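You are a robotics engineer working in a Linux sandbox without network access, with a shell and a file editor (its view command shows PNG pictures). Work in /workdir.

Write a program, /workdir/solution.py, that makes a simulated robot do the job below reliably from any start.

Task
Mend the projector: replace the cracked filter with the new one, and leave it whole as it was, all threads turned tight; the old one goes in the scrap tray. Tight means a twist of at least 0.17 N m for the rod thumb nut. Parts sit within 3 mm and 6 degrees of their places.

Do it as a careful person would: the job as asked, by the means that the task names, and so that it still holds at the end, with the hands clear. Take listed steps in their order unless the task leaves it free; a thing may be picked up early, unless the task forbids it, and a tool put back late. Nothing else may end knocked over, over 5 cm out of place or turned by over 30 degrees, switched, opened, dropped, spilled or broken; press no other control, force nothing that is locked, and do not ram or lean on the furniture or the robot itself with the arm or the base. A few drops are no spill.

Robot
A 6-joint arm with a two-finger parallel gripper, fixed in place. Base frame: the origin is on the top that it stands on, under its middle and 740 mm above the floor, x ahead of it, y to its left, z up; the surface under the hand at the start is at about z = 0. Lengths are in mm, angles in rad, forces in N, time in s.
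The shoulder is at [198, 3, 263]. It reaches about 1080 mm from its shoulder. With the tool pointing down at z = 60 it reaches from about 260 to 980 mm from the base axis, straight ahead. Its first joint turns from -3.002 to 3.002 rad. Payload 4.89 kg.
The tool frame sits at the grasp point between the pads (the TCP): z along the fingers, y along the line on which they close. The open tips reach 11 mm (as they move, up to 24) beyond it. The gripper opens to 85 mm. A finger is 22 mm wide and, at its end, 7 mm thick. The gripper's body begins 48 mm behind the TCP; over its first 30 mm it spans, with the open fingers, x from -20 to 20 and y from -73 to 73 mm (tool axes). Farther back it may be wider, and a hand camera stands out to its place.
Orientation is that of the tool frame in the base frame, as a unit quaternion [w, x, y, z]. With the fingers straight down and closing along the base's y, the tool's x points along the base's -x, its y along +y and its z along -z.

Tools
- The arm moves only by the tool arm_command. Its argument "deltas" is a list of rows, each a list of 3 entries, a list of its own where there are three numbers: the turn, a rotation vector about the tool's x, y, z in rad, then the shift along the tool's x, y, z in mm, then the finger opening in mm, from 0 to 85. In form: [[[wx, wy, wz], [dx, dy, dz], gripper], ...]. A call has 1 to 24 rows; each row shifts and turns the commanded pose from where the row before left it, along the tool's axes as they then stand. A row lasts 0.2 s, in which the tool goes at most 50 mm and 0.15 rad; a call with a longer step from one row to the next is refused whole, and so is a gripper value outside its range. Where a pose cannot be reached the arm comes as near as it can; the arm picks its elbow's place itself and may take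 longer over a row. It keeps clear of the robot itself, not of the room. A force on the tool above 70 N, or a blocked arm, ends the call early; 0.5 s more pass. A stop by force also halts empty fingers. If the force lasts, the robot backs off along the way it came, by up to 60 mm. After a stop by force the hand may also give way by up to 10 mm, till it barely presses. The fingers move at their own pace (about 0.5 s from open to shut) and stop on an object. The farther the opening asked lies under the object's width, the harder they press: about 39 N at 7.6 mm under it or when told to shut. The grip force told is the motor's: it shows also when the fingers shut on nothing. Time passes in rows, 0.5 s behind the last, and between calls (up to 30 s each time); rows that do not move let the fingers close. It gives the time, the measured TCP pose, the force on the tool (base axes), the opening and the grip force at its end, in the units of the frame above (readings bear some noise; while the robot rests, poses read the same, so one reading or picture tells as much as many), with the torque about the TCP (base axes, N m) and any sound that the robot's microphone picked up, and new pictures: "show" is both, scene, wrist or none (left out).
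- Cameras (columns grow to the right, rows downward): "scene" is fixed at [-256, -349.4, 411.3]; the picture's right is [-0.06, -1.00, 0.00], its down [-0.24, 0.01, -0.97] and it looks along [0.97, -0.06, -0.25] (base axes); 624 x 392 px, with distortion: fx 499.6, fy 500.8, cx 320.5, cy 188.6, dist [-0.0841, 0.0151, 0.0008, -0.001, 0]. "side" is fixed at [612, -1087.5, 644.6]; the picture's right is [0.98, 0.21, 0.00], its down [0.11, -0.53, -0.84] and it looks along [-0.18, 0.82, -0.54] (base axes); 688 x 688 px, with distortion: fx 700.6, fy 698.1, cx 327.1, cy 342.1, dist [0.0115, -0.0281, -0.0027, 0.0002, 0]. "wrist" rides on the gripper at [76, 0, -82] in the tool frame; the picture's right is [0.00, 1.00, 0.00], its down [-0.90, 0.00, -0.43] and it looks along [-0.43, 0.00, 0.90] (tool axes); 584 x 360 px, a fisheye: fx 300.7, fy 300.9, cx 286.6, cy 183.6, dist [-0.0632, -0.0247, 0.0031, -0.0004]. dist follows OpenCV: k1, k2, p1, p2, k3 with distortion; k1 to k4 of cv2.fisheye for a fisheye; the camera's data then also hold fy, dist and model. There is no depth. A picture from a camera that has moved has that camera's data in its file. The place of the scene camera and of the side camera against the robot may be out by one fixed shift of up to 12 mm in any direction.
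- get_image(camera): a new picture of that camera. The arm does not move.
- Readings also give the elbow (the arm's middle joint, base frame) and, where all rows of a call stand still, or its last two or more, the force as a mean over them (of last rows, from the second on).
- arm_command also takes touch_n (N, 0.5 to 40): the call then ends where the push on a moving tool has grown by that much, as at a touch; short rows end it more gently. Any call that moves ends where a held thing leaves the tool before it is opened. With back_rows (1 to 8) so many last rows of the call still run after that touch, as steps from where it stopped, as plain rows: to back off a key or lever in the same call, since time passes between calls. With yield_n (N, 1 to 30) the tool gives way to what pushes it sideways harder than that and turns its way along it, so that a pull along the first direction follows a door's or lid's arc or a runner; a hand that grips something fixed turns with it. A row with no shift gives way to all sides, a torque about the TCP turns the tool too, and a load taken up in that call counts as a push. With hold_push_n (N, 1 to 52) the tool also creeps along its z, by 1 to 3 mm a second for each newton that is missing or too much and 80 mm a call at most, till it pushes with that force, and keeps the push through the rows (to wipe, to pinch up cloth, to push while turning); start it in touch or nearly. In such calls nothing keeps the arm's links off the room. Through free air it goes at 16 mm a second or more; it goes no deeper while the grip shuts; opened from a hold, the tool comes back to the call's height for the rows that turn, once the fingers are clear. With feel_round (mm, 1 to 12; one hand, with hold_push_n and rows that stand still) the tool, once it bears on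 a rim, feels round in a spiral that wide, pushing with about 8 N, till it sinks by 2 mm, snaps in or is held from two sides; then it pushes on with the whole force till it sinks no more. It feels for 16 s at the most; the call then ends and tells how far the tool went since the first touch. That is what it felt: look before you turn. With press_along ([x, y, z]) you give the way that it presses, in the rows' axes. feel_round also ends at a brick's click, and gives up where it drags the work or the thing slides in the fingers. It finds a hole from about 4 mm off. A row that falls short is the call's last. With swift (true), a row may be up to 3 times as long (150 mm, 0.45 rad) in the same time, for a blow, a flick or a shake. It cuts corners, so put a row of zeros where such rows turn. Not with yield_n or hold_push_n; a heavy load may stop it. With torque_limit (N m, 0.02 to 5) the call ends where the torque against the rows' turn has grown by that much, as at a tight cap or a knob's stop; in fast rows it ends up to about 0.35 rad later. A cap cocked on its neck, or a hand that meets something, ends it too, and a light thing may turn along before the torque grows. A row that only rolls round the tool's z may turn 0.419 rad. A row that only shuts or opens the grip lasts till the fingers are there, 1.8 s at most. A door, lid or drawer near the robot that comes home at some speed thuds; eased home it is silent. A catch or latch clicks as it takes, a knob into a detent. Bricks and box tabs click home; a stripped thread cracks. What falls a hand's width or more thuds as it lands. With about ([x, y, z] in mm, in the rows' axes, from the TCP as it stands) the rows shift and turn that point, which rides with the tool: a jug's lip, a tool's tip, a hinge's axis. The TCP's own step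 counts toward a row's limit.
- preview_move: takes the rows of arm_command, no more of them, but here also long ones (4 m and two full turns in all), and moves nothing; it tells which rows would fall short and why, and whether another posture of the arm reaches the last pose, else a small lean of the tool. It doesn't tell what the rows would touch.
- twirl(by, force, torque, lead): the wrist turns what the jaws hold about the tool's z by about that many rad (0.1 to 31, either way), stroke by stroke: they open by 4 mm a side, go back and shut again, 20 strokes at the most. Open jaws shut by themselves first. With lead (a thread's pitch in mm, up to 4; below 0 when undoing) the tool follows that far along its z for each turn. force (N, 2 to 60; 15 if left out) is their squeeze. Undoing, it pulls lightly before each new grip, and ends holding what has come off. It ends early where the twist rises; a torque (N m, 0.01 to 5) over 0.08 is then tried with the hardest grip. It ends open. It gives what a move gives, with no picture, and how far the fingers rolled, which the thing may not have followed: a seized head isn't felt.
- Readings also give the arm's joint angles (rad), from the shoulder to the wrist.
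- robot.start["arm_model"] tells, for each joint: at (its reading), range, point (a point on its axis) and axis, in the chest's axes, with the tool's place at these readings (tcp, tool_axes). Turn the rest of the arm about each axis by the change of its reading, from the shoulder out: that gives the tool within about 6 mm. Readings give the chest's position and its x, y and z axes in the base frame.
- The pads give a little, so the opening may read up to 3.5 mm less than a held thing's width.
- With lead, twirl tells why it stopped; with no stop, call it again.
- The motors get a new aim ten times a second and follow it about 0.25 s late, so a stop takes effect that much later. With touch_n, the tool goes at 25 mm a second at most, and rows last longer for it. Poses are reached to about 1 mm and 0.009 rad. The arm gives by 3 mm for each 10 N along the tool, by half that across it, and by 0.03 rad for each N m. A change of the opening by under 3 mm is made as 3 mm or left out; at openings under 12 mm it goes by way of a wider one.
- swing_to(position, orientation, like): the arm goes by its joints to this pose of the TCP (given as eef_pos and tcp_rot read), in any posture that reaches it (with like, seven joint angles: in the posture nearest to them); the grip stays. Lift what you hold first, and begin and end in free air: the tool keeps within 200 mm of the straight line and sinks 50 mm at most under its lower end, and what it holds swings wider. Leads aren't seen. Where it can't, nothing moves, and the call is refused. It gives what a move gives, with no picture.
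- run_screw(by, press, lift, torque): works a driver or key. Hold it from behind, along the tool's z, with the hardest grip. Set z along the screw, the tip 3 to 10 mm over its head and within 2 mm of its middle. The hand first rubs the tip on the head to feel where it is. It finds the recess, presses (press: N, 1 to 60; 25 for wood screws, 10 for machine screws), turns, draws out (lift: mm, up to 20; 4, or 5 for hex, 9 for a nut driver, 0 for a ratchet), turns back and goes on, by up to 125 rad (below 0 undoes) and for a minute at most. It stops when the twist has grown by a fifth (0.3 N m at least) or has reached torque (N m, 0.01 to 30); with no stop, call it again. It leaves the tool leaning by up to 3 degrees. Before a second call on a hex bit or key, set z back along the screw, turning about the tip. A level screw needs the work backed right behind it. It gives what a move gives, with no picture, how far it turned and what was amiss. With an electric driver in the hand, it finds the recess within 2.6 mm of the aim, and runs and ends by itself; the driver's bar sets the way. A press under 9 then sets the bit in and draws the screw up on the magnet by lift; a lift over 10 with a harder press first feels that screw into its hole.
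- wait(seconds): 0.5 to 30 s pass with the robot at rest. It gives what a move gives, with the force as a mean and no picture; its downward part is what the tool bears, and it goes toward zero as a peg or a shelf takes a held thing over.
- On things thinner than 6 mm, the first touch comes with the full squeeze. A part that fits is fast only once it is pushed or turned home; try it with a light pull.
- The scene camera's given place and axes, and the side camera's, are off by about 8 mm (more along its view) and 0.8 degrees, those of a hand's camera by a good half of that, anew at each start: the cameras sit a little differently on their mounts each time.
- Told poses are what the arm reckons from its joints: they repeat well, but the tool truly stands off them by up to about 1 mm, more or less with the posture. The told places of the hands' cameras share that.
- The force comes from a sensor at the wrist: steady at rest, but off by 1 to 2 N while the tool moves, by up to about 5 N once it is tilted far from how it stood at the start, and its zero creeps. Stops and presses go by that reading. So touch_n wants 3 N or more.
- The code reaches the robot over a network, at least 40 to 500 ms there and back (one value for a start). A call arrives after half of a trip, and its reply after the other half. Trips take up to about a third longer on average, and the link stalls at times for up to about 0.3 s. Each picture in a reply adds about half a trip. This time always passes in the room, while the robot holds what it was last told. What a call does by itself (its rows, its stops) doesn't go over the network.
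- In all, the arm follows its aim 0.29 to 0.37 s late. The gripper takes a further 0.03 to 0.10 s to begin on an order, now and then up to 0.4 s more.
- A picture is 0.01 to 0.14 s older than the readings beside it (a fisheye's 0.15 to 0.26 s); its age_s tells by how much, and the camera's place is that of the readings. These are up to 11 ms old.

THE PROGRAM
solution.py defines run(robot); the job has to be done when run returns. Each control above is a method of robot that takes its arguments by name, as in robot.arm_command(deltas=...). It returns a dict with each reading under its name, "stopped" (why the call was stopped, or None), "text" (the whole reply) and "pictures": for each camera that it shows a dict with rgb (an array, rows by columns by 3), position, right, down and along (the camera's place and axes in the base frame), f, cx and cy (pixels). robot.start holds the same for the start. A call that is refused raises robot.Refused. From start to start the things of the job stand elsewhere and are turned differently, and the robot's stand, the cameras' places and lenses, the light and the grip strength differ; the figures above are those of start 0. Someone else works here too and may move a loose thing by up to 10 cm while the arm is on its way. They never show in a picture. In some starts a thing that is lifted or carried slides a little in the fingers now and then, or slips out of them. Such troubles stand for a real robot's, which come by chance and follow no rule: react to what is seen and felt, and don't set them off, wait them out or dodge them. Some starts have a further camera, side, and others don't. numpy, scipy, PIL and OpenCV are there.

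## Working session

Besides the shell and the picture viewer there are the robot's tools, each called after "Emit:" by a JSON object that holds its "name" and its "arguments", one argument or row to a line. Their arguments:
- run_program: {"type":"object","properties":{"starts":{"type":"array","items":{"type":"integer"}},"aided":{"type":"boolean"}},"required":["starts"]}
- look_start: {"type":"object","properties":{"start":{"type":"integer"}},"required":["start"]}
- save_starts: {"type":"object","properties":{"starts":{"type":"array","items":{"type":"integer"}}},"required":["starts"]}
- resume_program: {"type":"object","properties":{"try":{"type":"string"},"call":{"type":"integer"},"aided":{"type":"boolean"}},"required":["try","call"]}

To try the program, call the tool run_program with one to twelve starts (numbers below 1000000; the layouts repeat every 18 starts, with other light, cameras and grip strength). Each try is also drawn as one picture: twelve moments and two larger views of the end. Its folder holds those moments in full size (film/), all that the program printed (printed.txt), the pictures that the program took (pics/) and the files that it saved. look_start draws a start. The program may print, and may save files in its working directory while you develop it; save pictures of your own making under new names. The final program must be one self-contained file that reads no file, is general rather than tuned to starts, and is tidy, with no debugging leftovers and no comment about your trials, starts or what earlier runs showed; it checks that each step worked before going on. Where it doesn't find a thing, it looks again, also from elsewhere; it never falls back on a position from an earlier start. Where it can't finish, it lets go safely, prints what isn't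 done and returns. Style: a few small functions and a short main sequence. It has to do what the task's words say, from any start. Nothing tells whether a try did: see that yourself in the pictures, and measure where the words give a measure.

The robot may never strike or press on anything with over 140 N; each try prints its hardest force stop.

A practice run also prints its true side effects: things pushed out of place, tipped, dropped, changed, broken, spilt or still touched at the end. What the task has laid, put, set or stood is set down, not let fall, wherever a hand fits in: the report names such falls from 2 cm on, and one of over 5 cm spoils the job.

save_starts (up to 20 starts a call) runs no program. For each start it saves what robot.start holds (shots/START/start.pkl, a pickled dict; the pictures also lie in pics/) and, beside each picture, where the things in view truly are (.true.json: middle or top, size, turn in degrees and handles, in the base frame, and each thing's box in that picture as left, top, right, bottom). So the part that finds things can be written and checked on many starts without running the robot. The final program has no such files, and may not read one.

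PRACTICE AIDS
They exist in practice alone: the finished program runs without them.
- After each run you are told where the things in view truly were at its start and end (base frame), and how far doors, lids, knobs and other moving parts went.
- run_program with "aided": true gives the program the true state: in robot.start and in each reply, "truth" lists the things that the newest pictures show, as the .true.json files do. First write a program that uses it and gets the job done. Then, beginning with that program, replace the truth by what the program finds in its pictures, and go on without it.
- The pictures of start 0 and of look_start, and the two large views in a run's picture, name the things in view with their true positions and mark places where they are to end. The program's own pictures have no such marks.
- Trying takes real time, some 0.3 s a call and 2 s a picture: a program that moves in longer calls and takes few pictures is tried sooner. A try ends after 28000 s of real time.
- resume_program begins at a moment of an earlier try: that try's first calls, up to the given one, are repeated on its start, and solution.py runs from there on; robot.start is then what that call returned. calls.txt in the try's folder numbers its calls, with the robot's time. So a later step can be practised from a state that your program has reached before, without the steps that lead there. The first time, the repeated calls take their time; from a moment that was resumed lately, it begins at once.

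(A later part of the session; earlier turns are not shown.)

View /tmp/m.png

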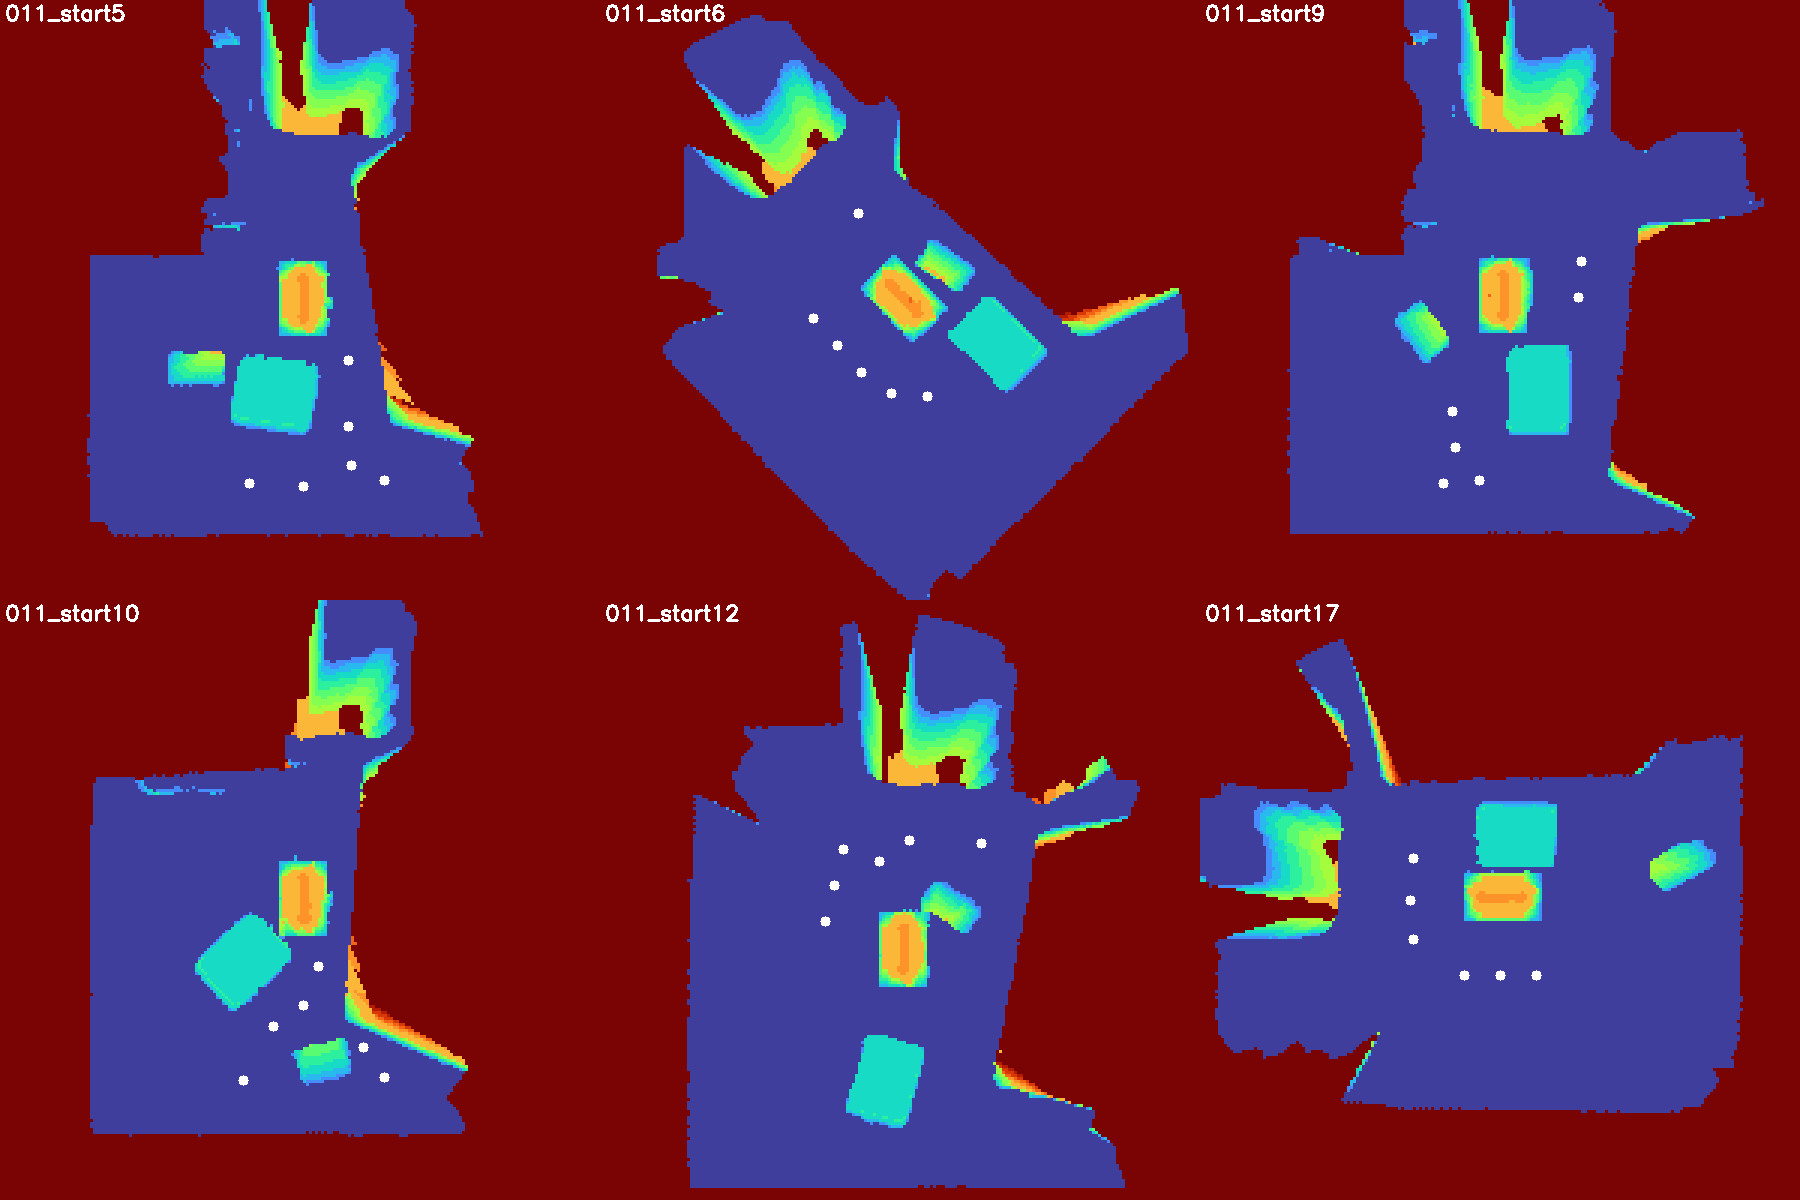

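```bash
cd /workdir; ls; ls dev runs; wc -l dev/p*.py; cat dev/p1_vision.py
```

```text
__pycache__
dev
pics
runs
shots
solution.py
start0
tools_layout.py
dev:
base.py
build.sh
e1.py
e2.py
e3.py
lay.py
lib.py
mont.py
old_p1.py
old_p2.py
old_p3.py
p1_vision.py
p2_hand.py
p3_job.py
p4_dev.py
sol_005.py
t1.py
t10.py
t2.py
t3.py
t4.py
t5.py
t6.py
t7.py
t8.py
t9.py
vis0.py

runs:
002_start0
003_start0
004_start0
004_start1
004_start10
004_start11
004_start12
004_start15
004_start17
004_start2
004_start3
004_start5
004_start6
004_start7
005_start0
005_start1
005_start10
005_start11
005_start17
005_start5
006_start10
007_start10
008_start5
009_start5
010_start5
011_start10
011_start12
011_start17
011_start5
011_start6
011_start9
  318 dev/p1_vision.py
  197 dev/p2_hand.py
  352 dev/p3_job.py
   58 dev/p4_dev.py
  925 total
"""Mend the projector: undo its two thumb nuts, swap the cracked filter for the new one, tighten the nuts."""
from collections import namedtuple
from itertools import chain

import cv2
import numpy as np
from scipy import ndimage
from scipy.optimize import least_squares
from scipy.spatial.transform import Rotation

# Sizes of the parts (mm); heights are those of undersides, above the bench.
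ROD_X, ROD_TOP, THREAD_START = 34.0, 112.0, 100.0
FILTER_SEAT, FILTER_TOP, NUT_SEAT, TRAY_FLOOR = 76.0, 88.0, 94.0, 4.0
FILTER_WIDTH, NUT_WIDTH, PITCH = 44.0, 24.5, 1.0
TIGHT = 0.30  # N m; the task asks for 0.17 at least

# Heights of the tool point for passing over the projector, and over everything on the bench.
NEAR, HIGH = 150.0, 340.0


class Setback(Exception):
    """Something went wrong, and the step is to be tried again."""


# ---------------------------------------------------------------- poses (4 x 4 matrices)

def frame(position=(0, 0, 0), turn=(0, 0, 0)):
    pose = np.eye(4)
    pose[:3, :3], pose[:3, 3] = Rotation.from_rotvec(turn).as_matrix(), position
    return pose


def upright(xy, z, heading=0.0):
    return frame((xy[0], xy[1], z), (0, 0, heading))


def downward(xy, z, heading):
    """The tool pointing down, with its camera side toward the heading."""
    return upright(xy, z, heading) @ frame(turn=(np.pi, 0, 0))


def place(pose, points):
    return np.asarray(points, float) @ pose[:3, :3].T + pose[:3, 3]


def xy_of(pose):
    return pose[:2, 3]


def heading_of(pose):
    return np.arctan2(pose[1, 0], pose[0, 0])


def turn_of(pose):
    return Rotation.from_matrix(pose[:3, :3]).as_rotvec()


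def at_height(pose, z):
    return frame((0, 0, z - pose[2, 3])) @ pose


def raised(pose, rise):
    return frame((0, 0, rise)) @ pose


def apart(a, b):
    return np.linalg.norm(xy_of(a) - xy_of(b))


def along(angle):
    return np.stack([np.cos(angle), np.sin(angle)], -1)


def wrap(angle):
    return (angle + np.pi) % (2 * np.pi) - np.pi


def grid(centre, half, cell, z):
    steps = np.arange(-half, half + cell, cell)
    x, y = np.meshgrid(centre[0] + steps, centre[1] + steps)
    return np.stack([x, y, np.full_like(x, z)], -1)


# ---------------------------------------------------------------- what the parts look like

# An outline has a row for each edge point: its place, its outward normal, the normal of the face that it
# bounds, the colour that is stronger inside, and whether it shows only against the background.
BRASS, BLUE, RED, DARK = (.5, .5, -1), (-.5, -.5, 1), (1, -.5, -.5), (-.2, -.2, -.2)


def circle(radius, z, colour, face=1, rim=False, count=48):
    normals = along(np.arange(count) * 2 * np.pi / count)
    return np.array([[radius * u, radius * v, z, u, v, 0, 0, 0, face, *colour, rim] for u, v in normals])


def rectangle(half_x, half_y, z, colour, face=1, rim=False):
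    rows = [[s * half_x, t * half_y, z, s, 0] for s in (-1, 1) for t in np.linspace(-.8, .8, 9)]
    rows += [[t * half_x, s * half_y, z, 0, s] for s in (-1, 1) for t in np.linspace(-.85, .85, 15)]
    return np.array([[*row, 0, 0, 0, face, *colour, rim] for row in rows])


def moved(outline, pose):
    normals = outline[:, 3:9].reshape(-1, 3) @ pose[:3, :3].T
    return np.c_[place(pose, outline[:, :3]), normals.reshape(-1, 6), outline[:, 9:]]


def at_rods(outline, z=0.0):
    return np.vstack([moved(outline, frame((x, 0, z))) for x in (-ROD_X, ROD_X)])


KNURL = np.vstack([circle(12.0, 15, BRASS, 1, True), circle(12.0, 4.2, BRASS, -1, True),
                   circle(3.6, 14.8, BLUE, 1, count=24), circle(3.6, .3, BLUE, -1, count=24)])
COLLAR, GLASS = circle(6.5, 0, BRASS, -1, True, 24), circle(13.6, 11, BLUE)

# A kind of thing as it lies: its outline; the colour, height and diameter of the patch that it is noticed by;
# the turn after which it looks the same again; and the share of its outline that a picture has to show.
Kind = namedtuple("Kind", "outline colour height diameter period least")
NUT = Kind(KNURL, BRASS, 9, 25, 0, .65)
NUT_UPSIDE_DOWN = Kind(moved(KNURL, frame((0, 0, 15), (np.pi, 0, 0))), BRASS, 9, 25, 0, .65)
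NUT_ON_SIDE = Kind(moved(np.vstack([KNURL, COLLAR]), frame((-9.5, 0, 12.2), (0, np.pi / 2, 0))),
                   BRASS, 9, 25, 2 * np.pi, .45)
LOOSE_NUTS = [NUT, NUT_UPSIDE_DOWN, NUT_ON_SIDE]
FILTER = Kind(np.vstack([GLASS, rectangle(42, 22, 11.5, BLUE), at_rods(circle(3.6, 18, DARK, count=24))]),
              BLUE, 11, 27, np.pi, .6)
FITTED_FILTER = Kind(GLASS, BLUE, 11, 27, 0, .7)
TRAY = Kind(np.vstack([rectangle(62.5, 47.5, 22, RED, 1, True), rectangle(62.5, 47.5, 0, RED, -1, True)]),
            RED, 12, 128, np.pi, .4)
PROJECTOR = Kind(np.vstack([moved(GLASS, frame((0, 0, FILTER_SEAT))), at_rods(KNURL, NUT_SEAT)]),
                 BLUE, FILTER_SEAT + 11, 27, np.pi, .75)

Thing = namedtuple("Thing", "share kind pose")


def strength(rgb, colour):
    """How strongly each pixel has the colour, whatever its brightness."""
    r, g, b = np.moveaxis(np.log(rgb + 8), -1, 0)
    if colour == BLUE:
        return 1.5 * (b - np.maximum(r, g))
    return r - g - abs(g - b) / 2 if colour == RED else g - b - np.maximum(r - g - .4, 0) - np.maximum(g - r, 0)


# ---------------------------------------------------------------- pictures

class View:
    """One picture; mount is the camera's shift and turn from its told place."""

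    def __init__(self, picture, mount=(0,) * 6):
        self.lens, self.mount = picture, mount
        self.rgb = cv2.GaussianBlur(picture["rgb"].astype(np.float32), (0, 0), .6)
        self.origin = np.array(picture["position"], float)
        self.axes = np.array([picture["right"], picture["down"], picture["along"]], float)
        self.bench = self.bench_colour()
        self.floor = self.floor_heights()

    def project(self, points, mount=None):
        mount, lens = self.mount if mount is None else mount, self.lens
        seen = ((points - self.origin) @ self.axes.T - mount[:3]) @ Rotation.from_rotvec(mount[3:]).as_matrix()
        off = np.hypot(seen[..., 0], seen[..., 1]) + 1e-9
        angle = np.arctan2(off, seen[..., 2])
        fisheye = lens.get("model") == "fisheye"
        radius = angle if fisheye else np.tan(angle)
        radius = radius * (1 + sum(k * radius ** (2 * i + 2)
                                   for i, k in enumerate(lens.get("dist", [])[:4 if fisheye else 2])))
        pixels = seen[..., :2] * (radius / off)[..., None] * [lens["f"], lens.get("fy", lens["f"])]
        return np.where((angle < (1.1 if fisheye else .8))[..., None], pixels + [lens["cx"], lens["cy"]], -99)

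    def colours(self, pixels):
        return cv2.remap(self.rgb, pixels.astype(np.float32), None, cv2.INTER_LINEAR)

    def bench_colour(self):
        """The commonest beige of the picture."""
        rgb = cv2.blur(self.rgb, (9, 9))[::4, ::4].reshape(-1, 3) + 1
        warmth = np.log(rgb[:, :2].mean(1) / rgb[:, 2])
        beige = (warmth > .03) & (warmth < .5) & (abs(np.log(rgb[:, 0] / rgb[:, 1])) < .3) & (rgb.sum(1) > 120)
        if beige.sum() < 50:
            return np.median(rgb, 0)
        return np.median(rgb[beige & (warmth >= np.percentile(warmth[beige], 60))], 0)

    def floor_heights(self):
        """For each pixel, the height down to which its ray is known to be free: to bare bench, or to the tray."""
        smooth = cv2.GaussianBlur(self.rgb, (0, 0), 1.4)
        r, g, b = np.moveaxis(np.log((smooth + 8) / (self.bench + 8)), -1, 0)
        light = (r + g + b) / 3
        plain = cv2.morphologyEx(light, cv2.MORPH_GRADIENT, np.ones((3, 3), np.uint8)) < .06
        bare = plain & (abs((r + g) / 2 - b) < .075) & (abs(r - g) < .07) & (light > -.8)
        floor = np.full(bare.shape, np.inf, np.float32)
        for mask, height, least in ((strength(smooth, RED) > .35, 24, 900), (bare, 0, 6000)):
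            labels, _ = ndimage.label(ndimage.binary_opening(mask, np.ones((5, 5))))
            floor[(labels > 0) & (np.bincount(labels.ravel())[labels] > least)] = height
        return floor

    def floor_behind(self, points):
        pixels = np.moveaxis(self.project(points)[..., ::-1], -1, 0)
        return ndimage.map_coordinates(self.floor, pixels, order=0, cval=np.inf)


def patches(view, kind, z, centre, half):
    """Middles of the patches with the kind's colour and size, were it standing at height z."""
    cell = kind.diameter / 20
    points = grid(centre, half, cell, z + kind.height)
    level, found = strength(view.colours(view.project(points)), kind.colour), []
    for threshold in (.6, .35, .2):
        mask = ndimage.binary_fill_holes(ndimage.binary_closing(level > threshold, iterations=2))
        labels, _ = ndimage.label(ndimage.binary_opening(mask, iterations=2))
        sizes = 2 * cell * np.sqrt(np.bincount(labels.ravel()) / np.pi)
        for label in np.flatnonzero(abs(sizes / kind.diameter - 1) < .3):
            middle = points[labels == label].mean(0)[:2]
            if all(np.linalg.norm(middle - other) > kind.diameter / 3 for other in found):
                found.append(middle)
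    return found


def edge_profiles(view, outline, pose, reach):
    """For each edge point that shows: its row, pixel and normal, and the fall of its colour across the edge."""
    points, normals, faces, colours, rims = np.split(moved(outline, pose), [3, 6, 9, 12], axis=1)
    pixels, sight = view.project(points), view.origin - points
    distance = np.linalg.norm(sight, axis=1)
    tangent = view.project(points + .1 * np.cross(faces, normals)) - pixels
    across = tangent[:, ::-1] * [1, -1] / (np.linalg.norm(tangent, axis=1, keepdims=True) + 1e-9)
    outward = view.project(points + .1 * (normals + rims * faces)) - pixels
    across *= np.sign((outward * across).sum(1, keepdims=True))
    side, face = ((vectors * sight).sum(1) / distance for vectors in (normals, faces))
    shows = np.where(rims[:, 0], np.where(face > 0, side < .02, side > .25), face > .25)
    shows &= ((pixels > 4) & (pixels < np.array(view.rgb.shape[1::-1]) - 5)).all(1)
    span = np.ceil(max(3, reach * view.lens["f"] / distance.mean()))
    steps = np.arange(-span, span + .1, .5)
    levels = (view.colours(pixels[:, None] + steps[:, None] * across[:, None]) / view.bench * colours[:, None]).sum(2)
    fall = -2 * ndimage.gaussian_filter1d(levels, 1.6, 1, 1, mode="nearest")
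    return outline[shows], pixels[shows], across[shows], steps, fall[shows]


def find_edges(view, outline, pose, reach):
    """The edges found within reach (mm) of the outline, and the share of it that lies on an edge."""
    outline, pixels, across, steps, fall = edge_profiles(view, outline, pose, reach)
    peak = np.clip(fall.argmax(1), 1, len(steps) - 2)
    before, top, after = (fall[np.arange(len(peak)), peak + i] for i in (-1, 0, 1))
    shift = steps[peak] + .25 * (before - after) / np.minimum(before - 2 * top + after, -1e-9)
    good = (top >= np.maximum(before, after)) & (top > .018)
    share = (good & (abs(shift) < 1)).sum() / max(len(good), 30)
    return (outline[good, :3], (pixels + shift[:, None] * across)[good], across[good]), share


def misfit(view, edges, pose, mount=None):
    points, pixels, across = edges
    return ((view.project(place(pose, points), mount) - pixels) * across).sum(1)


def solve(errors, spread, start=None):
    """Robust least squares, for values that are expected within their spread of zero."""
    spread = np.array(spread, float)
    start = np.zeros(len(spread)) if start is None else start / np.maximum(spread, 1e-9)
    return spread * least_squares(lambda v: np.append(errors(v * spread), .5 * v), start, loss="soft_l1",
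                                  f_scale=.4, max_nfev=15, diff_step=None, ftol=1e-4).x


FLAT = (10, 10, 0, 0, 0, .2)           # a thing that stands at a known height
RAISED = (10, 10, 10, 0, 0, .2)        # an upright thing whose height is in doubt
THREADED = (.5, .5, 5, 0, 0, 0)        # a thing somewhere along the rods
PINCHED = (4, 1, 0, 0, 0, .02)         # a thing that can slide between the pads


def fit(view, kind, guess, spread=FLAT, reach=5.0):
    """The thing within reach (mm) of the guess whose outline lies best on the picture's edges."""
    change, pose, spread = np.zeros(6), guess, np.multiply(spread, [1, 1, 1, 1, 1, kind.period > 0])
    for part in (1, .7, .45, .25, .15):
        edges, _ = find_edges(view, kind.outline, pose, reach * part)
        if len(edges[0]) < 12:
            return Thing(0.0, kind, guess)
        change = solve(lambda v: misfit(view, edges, guess @ frame(v[:3], v[3:])), spread, change)
        pose = guess @ frame(change[:3], change[3:])
    return Thing(find_edges(view, kind.outline, pose, 0)[1], kind, pose)


def best(things):
    """The best match among them; None if none is good enough."""
    return max((thing for thing in things if thing and thing.share > thing.kind.least),
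               key=lambda thing: thing.share, default=None)


def match(view, kind, xy, z, spread=FLAT):
    """The thing of this kind that stands about here, however it is turned; None if there is none."""
    def contrast(pose):
        fall = edge_profiles(view, kind.outline, pose, kind.diameter / 10)[-1]
        return np.sqrt(np.maximum(fall.max(1), 0)).sum() / max(len(fall), 30)

    guesses = [upright(xy, z, turn) for turn in np.arange(0, kind.period + .01, .1)]
    return best(fit(view, kind, guess, spread, max(5, kind.diameter / 10))
                for guess in sorted(guesses, key=contrast)[-4:])


def spot(view, kinds, z, centre, half, spread=FLAT):
    """The things of these kinds that stand at height z within half of the centre, the nearest to it first."""
    middles = sorted(patches(view, kinds[0], z, centre, half), key=lambda xy: np.linalg.norm(xy - centre[:2]))
    return filter(None, (best(match(view, kind, xy, z, spread) for kind in kinds) for xy in middles))


def is_cracked(view, pose):
    """Whether pale lines run across the blue glass of the filter at this pose."""
    points = grid((0, 0), 11.5, .5, 11)
    red, _, blue = np.moveaxis(view.colours(view.project(place(pose, points))), -1, 0)
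    lines = ndimage.white_tophat(ndimage.gaussian_filter(red, 1.5), 11) / blue.mean()
    return np.percentile(lines[np.hypot(points[..., 0], points[..., 1]) < 10], 90) > .06


def calibrate(sightings):
    """The wrist camera's mount error and the projector's pose, from views of it as (view, rough pose)."""
    guess = upright(np.mean([xy_of(pose) for _, pose in sightings], 0), 0, heading_of(sightings[0][1]))
    poses = [pose @ frame(turn=(0, 0, np.pi * (pose[:2, 0] @ guess[:2, 0] < 0))) for _, pose in sightings]
    values = np.zeros(12)
    for _ in range(3):
        edges = [(view, find_edges(view, PROJECTOR.outline, pose, 1)[0]) for (view, _), pose in zip(sightings, poses)]
        values = solve(lambda v: np.concatenate([misfit(view, found, guess @ frame(v[6:9], v[9:]), v[:6])
                                                 for view, found in edges]), (5, 5, 10, .01, .01, .01) + FLAT, values)
        poses = [guess @ frame(values[6:9], values[9:])] * len(poses)
        for view, _ in sightings:
            view.mount = values[:6]
    share = np.mean([find_edges(view, PROJECTOR.outline, poses[0], 0)[1] for view, _ in sightings])
    return values[:6], poses[0], share
```

```bash
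cd /workdir; cat dev/p2_hand.py
```

```text
# ---------------------------------------------------------------- the arm

ARM_AXIS, ARM_OFFSET = np.array([60.0, 0.0]), 133.0


def polar(xy):
    x, y = np.moveaxis(xy - ARM_AXIS, -1, 0)
    return np.hypot(x, y), np.arctan2(y, x)


def rest_heading(xy):
    """The tool's heading at this place with the last joint in the middle of its range."""
    radius, bearing = polar(xy)
    return bearing - np.arcsin(np.minimum(ARM_OFFSET / radius, 1)) + np.pi


def roll_of(pose):
    return wrap(heading_of(pose) - rest_heading(xy_of(pose)))


def path(start, goals, step):
    """Tool poses from start by way of the goals, round the arm's axis and within the last joint's range."""
    poses = []
    for pair in zip([start, *goals], goals):
        first, last = (np.r_[polar(xy_of(p)), p[2, 3], rest_heading(xy_of(p)) + roll_of(p),
                             turn_of(np.linalg.inv(downward((0, 0), 0, heading_of(p))) @ p)] for p in pair)
        change = last - first
        length = np.linalg.norm(change[:3] * [1, max(first[0], last[0]), 1])
        count = int(max(length / step, (abs(change[3]) + np.linalg.norm(change[4:])) / .14)) + 1
        for radius, bearing, z, heading, *lean in np.linspace(first, last, count + 1)[1:]:
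            poses.append(downward(ARM_AXIS + radius * along(bearing), z, heading) @ frame(turn=lean))
    return poses


def tip_depth(opening):
    return np.interp(opening, [24, 44, 60, 85], [24.4, 22.3, 19.3, 11.4])


def hand_points(opening):
    """Points on the outside of the fingers, knuckles, palm, wrist and camera, in the tool's frame."""
    half, tip = opening / 2, tip_depth(opening)
    corners = [(11, half + 8, tip), (11, half + 14, tip - 20), (14, half + 20, tip - 36), (14, half + 32, tip - 46),
               (14, (half + 101) / 2, tip / 2 - 60), (14, 69, -75), (38, 25, -62), (40, 30, -150), (55, 45, -240)]
    points = [(a * x, b * y, z) for x, y, z in corners for a in (-1, 0, 1) for b in (-1, 1)]
    return np.array(points + [(x, y, z) for x, z in ((60, -85), (85, -75), (108, -90)) for y in (-20, 0, 20)])


class Room:
    """A map of the heights down to which the room has been seen to be free."""
    CELL, LEVELS = 5.0, (1, 8, 16, 25, 35, 45, 55, 65, ROD_TOP + 3, 135, 160, 190, 220)

    def __init__(self, views=()):
        self.cells, self.views = grid((400, 0), 1000, self.CELL, 0)[..., :2], []
        self.heights = np.full(self.cells.shape[:2], np.inf)
        for view in views:
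            self.add(view)

    def add(self, view):
        self.views.append(view)
        near = np.linalg.norm(self.cells - view.origin[:2], axis=-1) < 500
        for z in self.LEVELS:
            doubt = near & (self.heights > z)
            free = view.floor_behind(np.c_[self.cells[doubt], np.full(doubt.sum(), z)]) < z
            self.heights[doubt] = np.where(free, z, self.heights[doubt])

    def depths(self, points, margin):
        """How far each point lies under the highest thing that may stand within the margin (mm) of it."""
        heights = ndimage.maximum_filter(self.heights, int(2 * margin / self.CELL) + 1)
        index = np.moveaxis((points[..., 1::-1] - self.cells[0, 0, ::-1]) / self.CELL, -1, 0)
        return ndimage.map_coordinates(heights, index, order=0, cval=np.inf) - points[..., 2]


class Hand:
    """The robot's hand and its camera, with what they have seen and done so far."""

    def __init__(self, robot):
        self.robot, self.state, self.opening, self.load = robot, robot.start, 85.0, 0.0
        self.aim, self.mount, self.room = self.pose(), np.zeros(6), Room()
        self.tried, self.placed = [], []

    def pose(self):
        w, x, y, z = self.state["tcp_rot"]
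        return frame(self.state["eef_pos"], Rotation.from_quat([x, y, z, w]).as_rotvec())

    def holds(self, width):
        return abs(self.state["grip_width"] - width) < 3.5 and self.state["finger_force"] > 8

    def rows(self, poses):
        steps = [np.linalg.inv(a) @ b for a, b in zip([self.aim] + poses, poses)]
        return [[turn_of(step).tolist(), step[:3, 3].tolist(), self.opening] for step in steps]

    def command(self, rows, **options):
        self.state = self.robot.arm_command(deltas=rows, **options)
        if self.load and not self.holds(self.load):
            self.load, self.aim = 0.0, self.pose()
            raise Setback("the part slipped out of the fingers")

    def stay(self, **options):
        self.command(self.rows([self.aim]), **options)

    def grip(self, opening):
        self.opening, self.load = float(opening), 0.0
        self.stay()

    def look(self):
        self.stay(show="wrist")
        self.room.add(View(self.state["pictures"]["wrist"], self.mount))
        return self.room.views[-1]

    def advance(self, goals, step, **guard):
        """Go toward these poses in turn; tells whether it got to the last without a stop."""
        rows = self.rows(path(self.aim, goals, step))
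        for first in range(0, len(rows), 24):
            self.command(rows[first:first + 24], **guard)
            if self.state["stopped"]:
                break
        error = np.linalg.inv(goals[-1]) @ self.pose()
        arrived = not self.state["stopped"] and np.linalg.norm(error[:3, 3]) < 6
        # Half of a small error is friction, the other half is taken as drift of the commanded pose.
        self.aim = goals[-1] @ frame(error[:3, 3] / 2, turn_of(error) / 2) if arrived else self.pose()
        return arrived

    def move(self, *goals):
        if not self.advance(goals, 35.0):
            raise Setback("the arm was stopped on its way")

    def settle(self, goal):
        """Go to the pose as exactly as the arm's friction lets it."""
        for _ in range(4):
            self.move(goal)
            if apart(self.pose(), goal) < .35:
                break

    def feel(self, goal, force=6.0):
        """Go slowly up or down to the pose, but stop at a touch that comes again; tells how much was left."""
        left = np.inf
        for _ in range(4):
            arrived = self.advance([goal], 4.0, touch_n=force)
            before, left = left, abs(self.pose()[2, 3] - goal[2, 3])
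            if arrived or left > before - 1:
                break
        return left

    def feel_round(self, radius):
        self.stay(hold_push_n=10, feel_round=radius)
        self.aim = self.pose()

    def twirl(self, sense, torque):
        """Turn a nut in (sense 1) or out (-1) till the robot stops; tells why it did."""
        for _ in range(7):
            self.state = self.robot.twirl(by=31 * sense, lead=PITCH * sense, force=30, torque=torque)
            self.aim = self.pose()
            log("twirl", self.state["stopped"], self.state["fingers rolled"], self.state["eef_pos"])
            if self.state["stopped"]:
                break
        return self.state["stopped"] or ""

    def lowest(self, poses):
        """For each pose, the least height at which the hand and its load are seen to have room; HIGH at most."""
        body = np.vstack([hand_points(self.opening), [(x, y, 27) for x in (-42, -14, 14, 42) for y in (-22, 0, 22)]])
        depths = self.room.depths(np.array([place(at_height(pose, 0), body) for pose in poses]), 15)
        return np.minimum(depths.max(1) + 8, HIGH)

    def crowding(self, poses):
        """For each pose, how much of the room close round the hand is not seen to be free."""
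        points = np.array([place(pose, hand_points(self.opening)) for pose in poses])
        return sum((self.room.depths(points, margin) > 0).mean(1) for margin in (0, 5, 10, 20))

    def reaches(self, *goals):
        poses = path(self.aim, goals, 35.0)
        poses = poses[::-(len(poses) // 24 + 1)][::-1]
        return "every row is in reach" in self.robot.preview_move(deltas=self.rows(poses))["text"]

    def route(self, goal, *beyond):
        """A way to above the goal that keeps low where there is room; None if no such way is in reach."""
        track = [at_height(self.aim, 0)] + path(at_height(self.aim, 0), [at_height(goal, 0)], 25.0)
        least = min(self.aim[2, 3], goal[2, 3])
        needed = ndimage.maximum_filter1d(self.lowest(track), 3) if len(track) > 2 else np.zeros(2)
        for low, high in ((0, HIGH), (0, 280), (0, 230), (0, NEAR), (NEAR, HIGH), (230, HIGH)):
            heights = np.clip(needed, max(low, least), max(high, least))
            way = [at_height(pose, z) for pose, z in zip(track, heights)]
            way.append(at_height(goal, max(goal[2, 3], min(heights[-1], NEAR))))
            if self.reaches(*way, goal, *beyond):
                return way
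        return None

    def travel(self, goal, *beyond):
        """Go to the pose, if it and those beyond it are in reach; tells whether they are."""
        way = self.route(goal, *beyond)
        if way:
            log("travel", [round(p[2, 3]) for p in way], goal[:3, 3])
            self.move(*way)
            if way[-1][2, 3] > goal[2, 3] + 1 and self.feel(goal, 7.0) > 3:
                raise Setback("something is in the way")
        return way is not None
```

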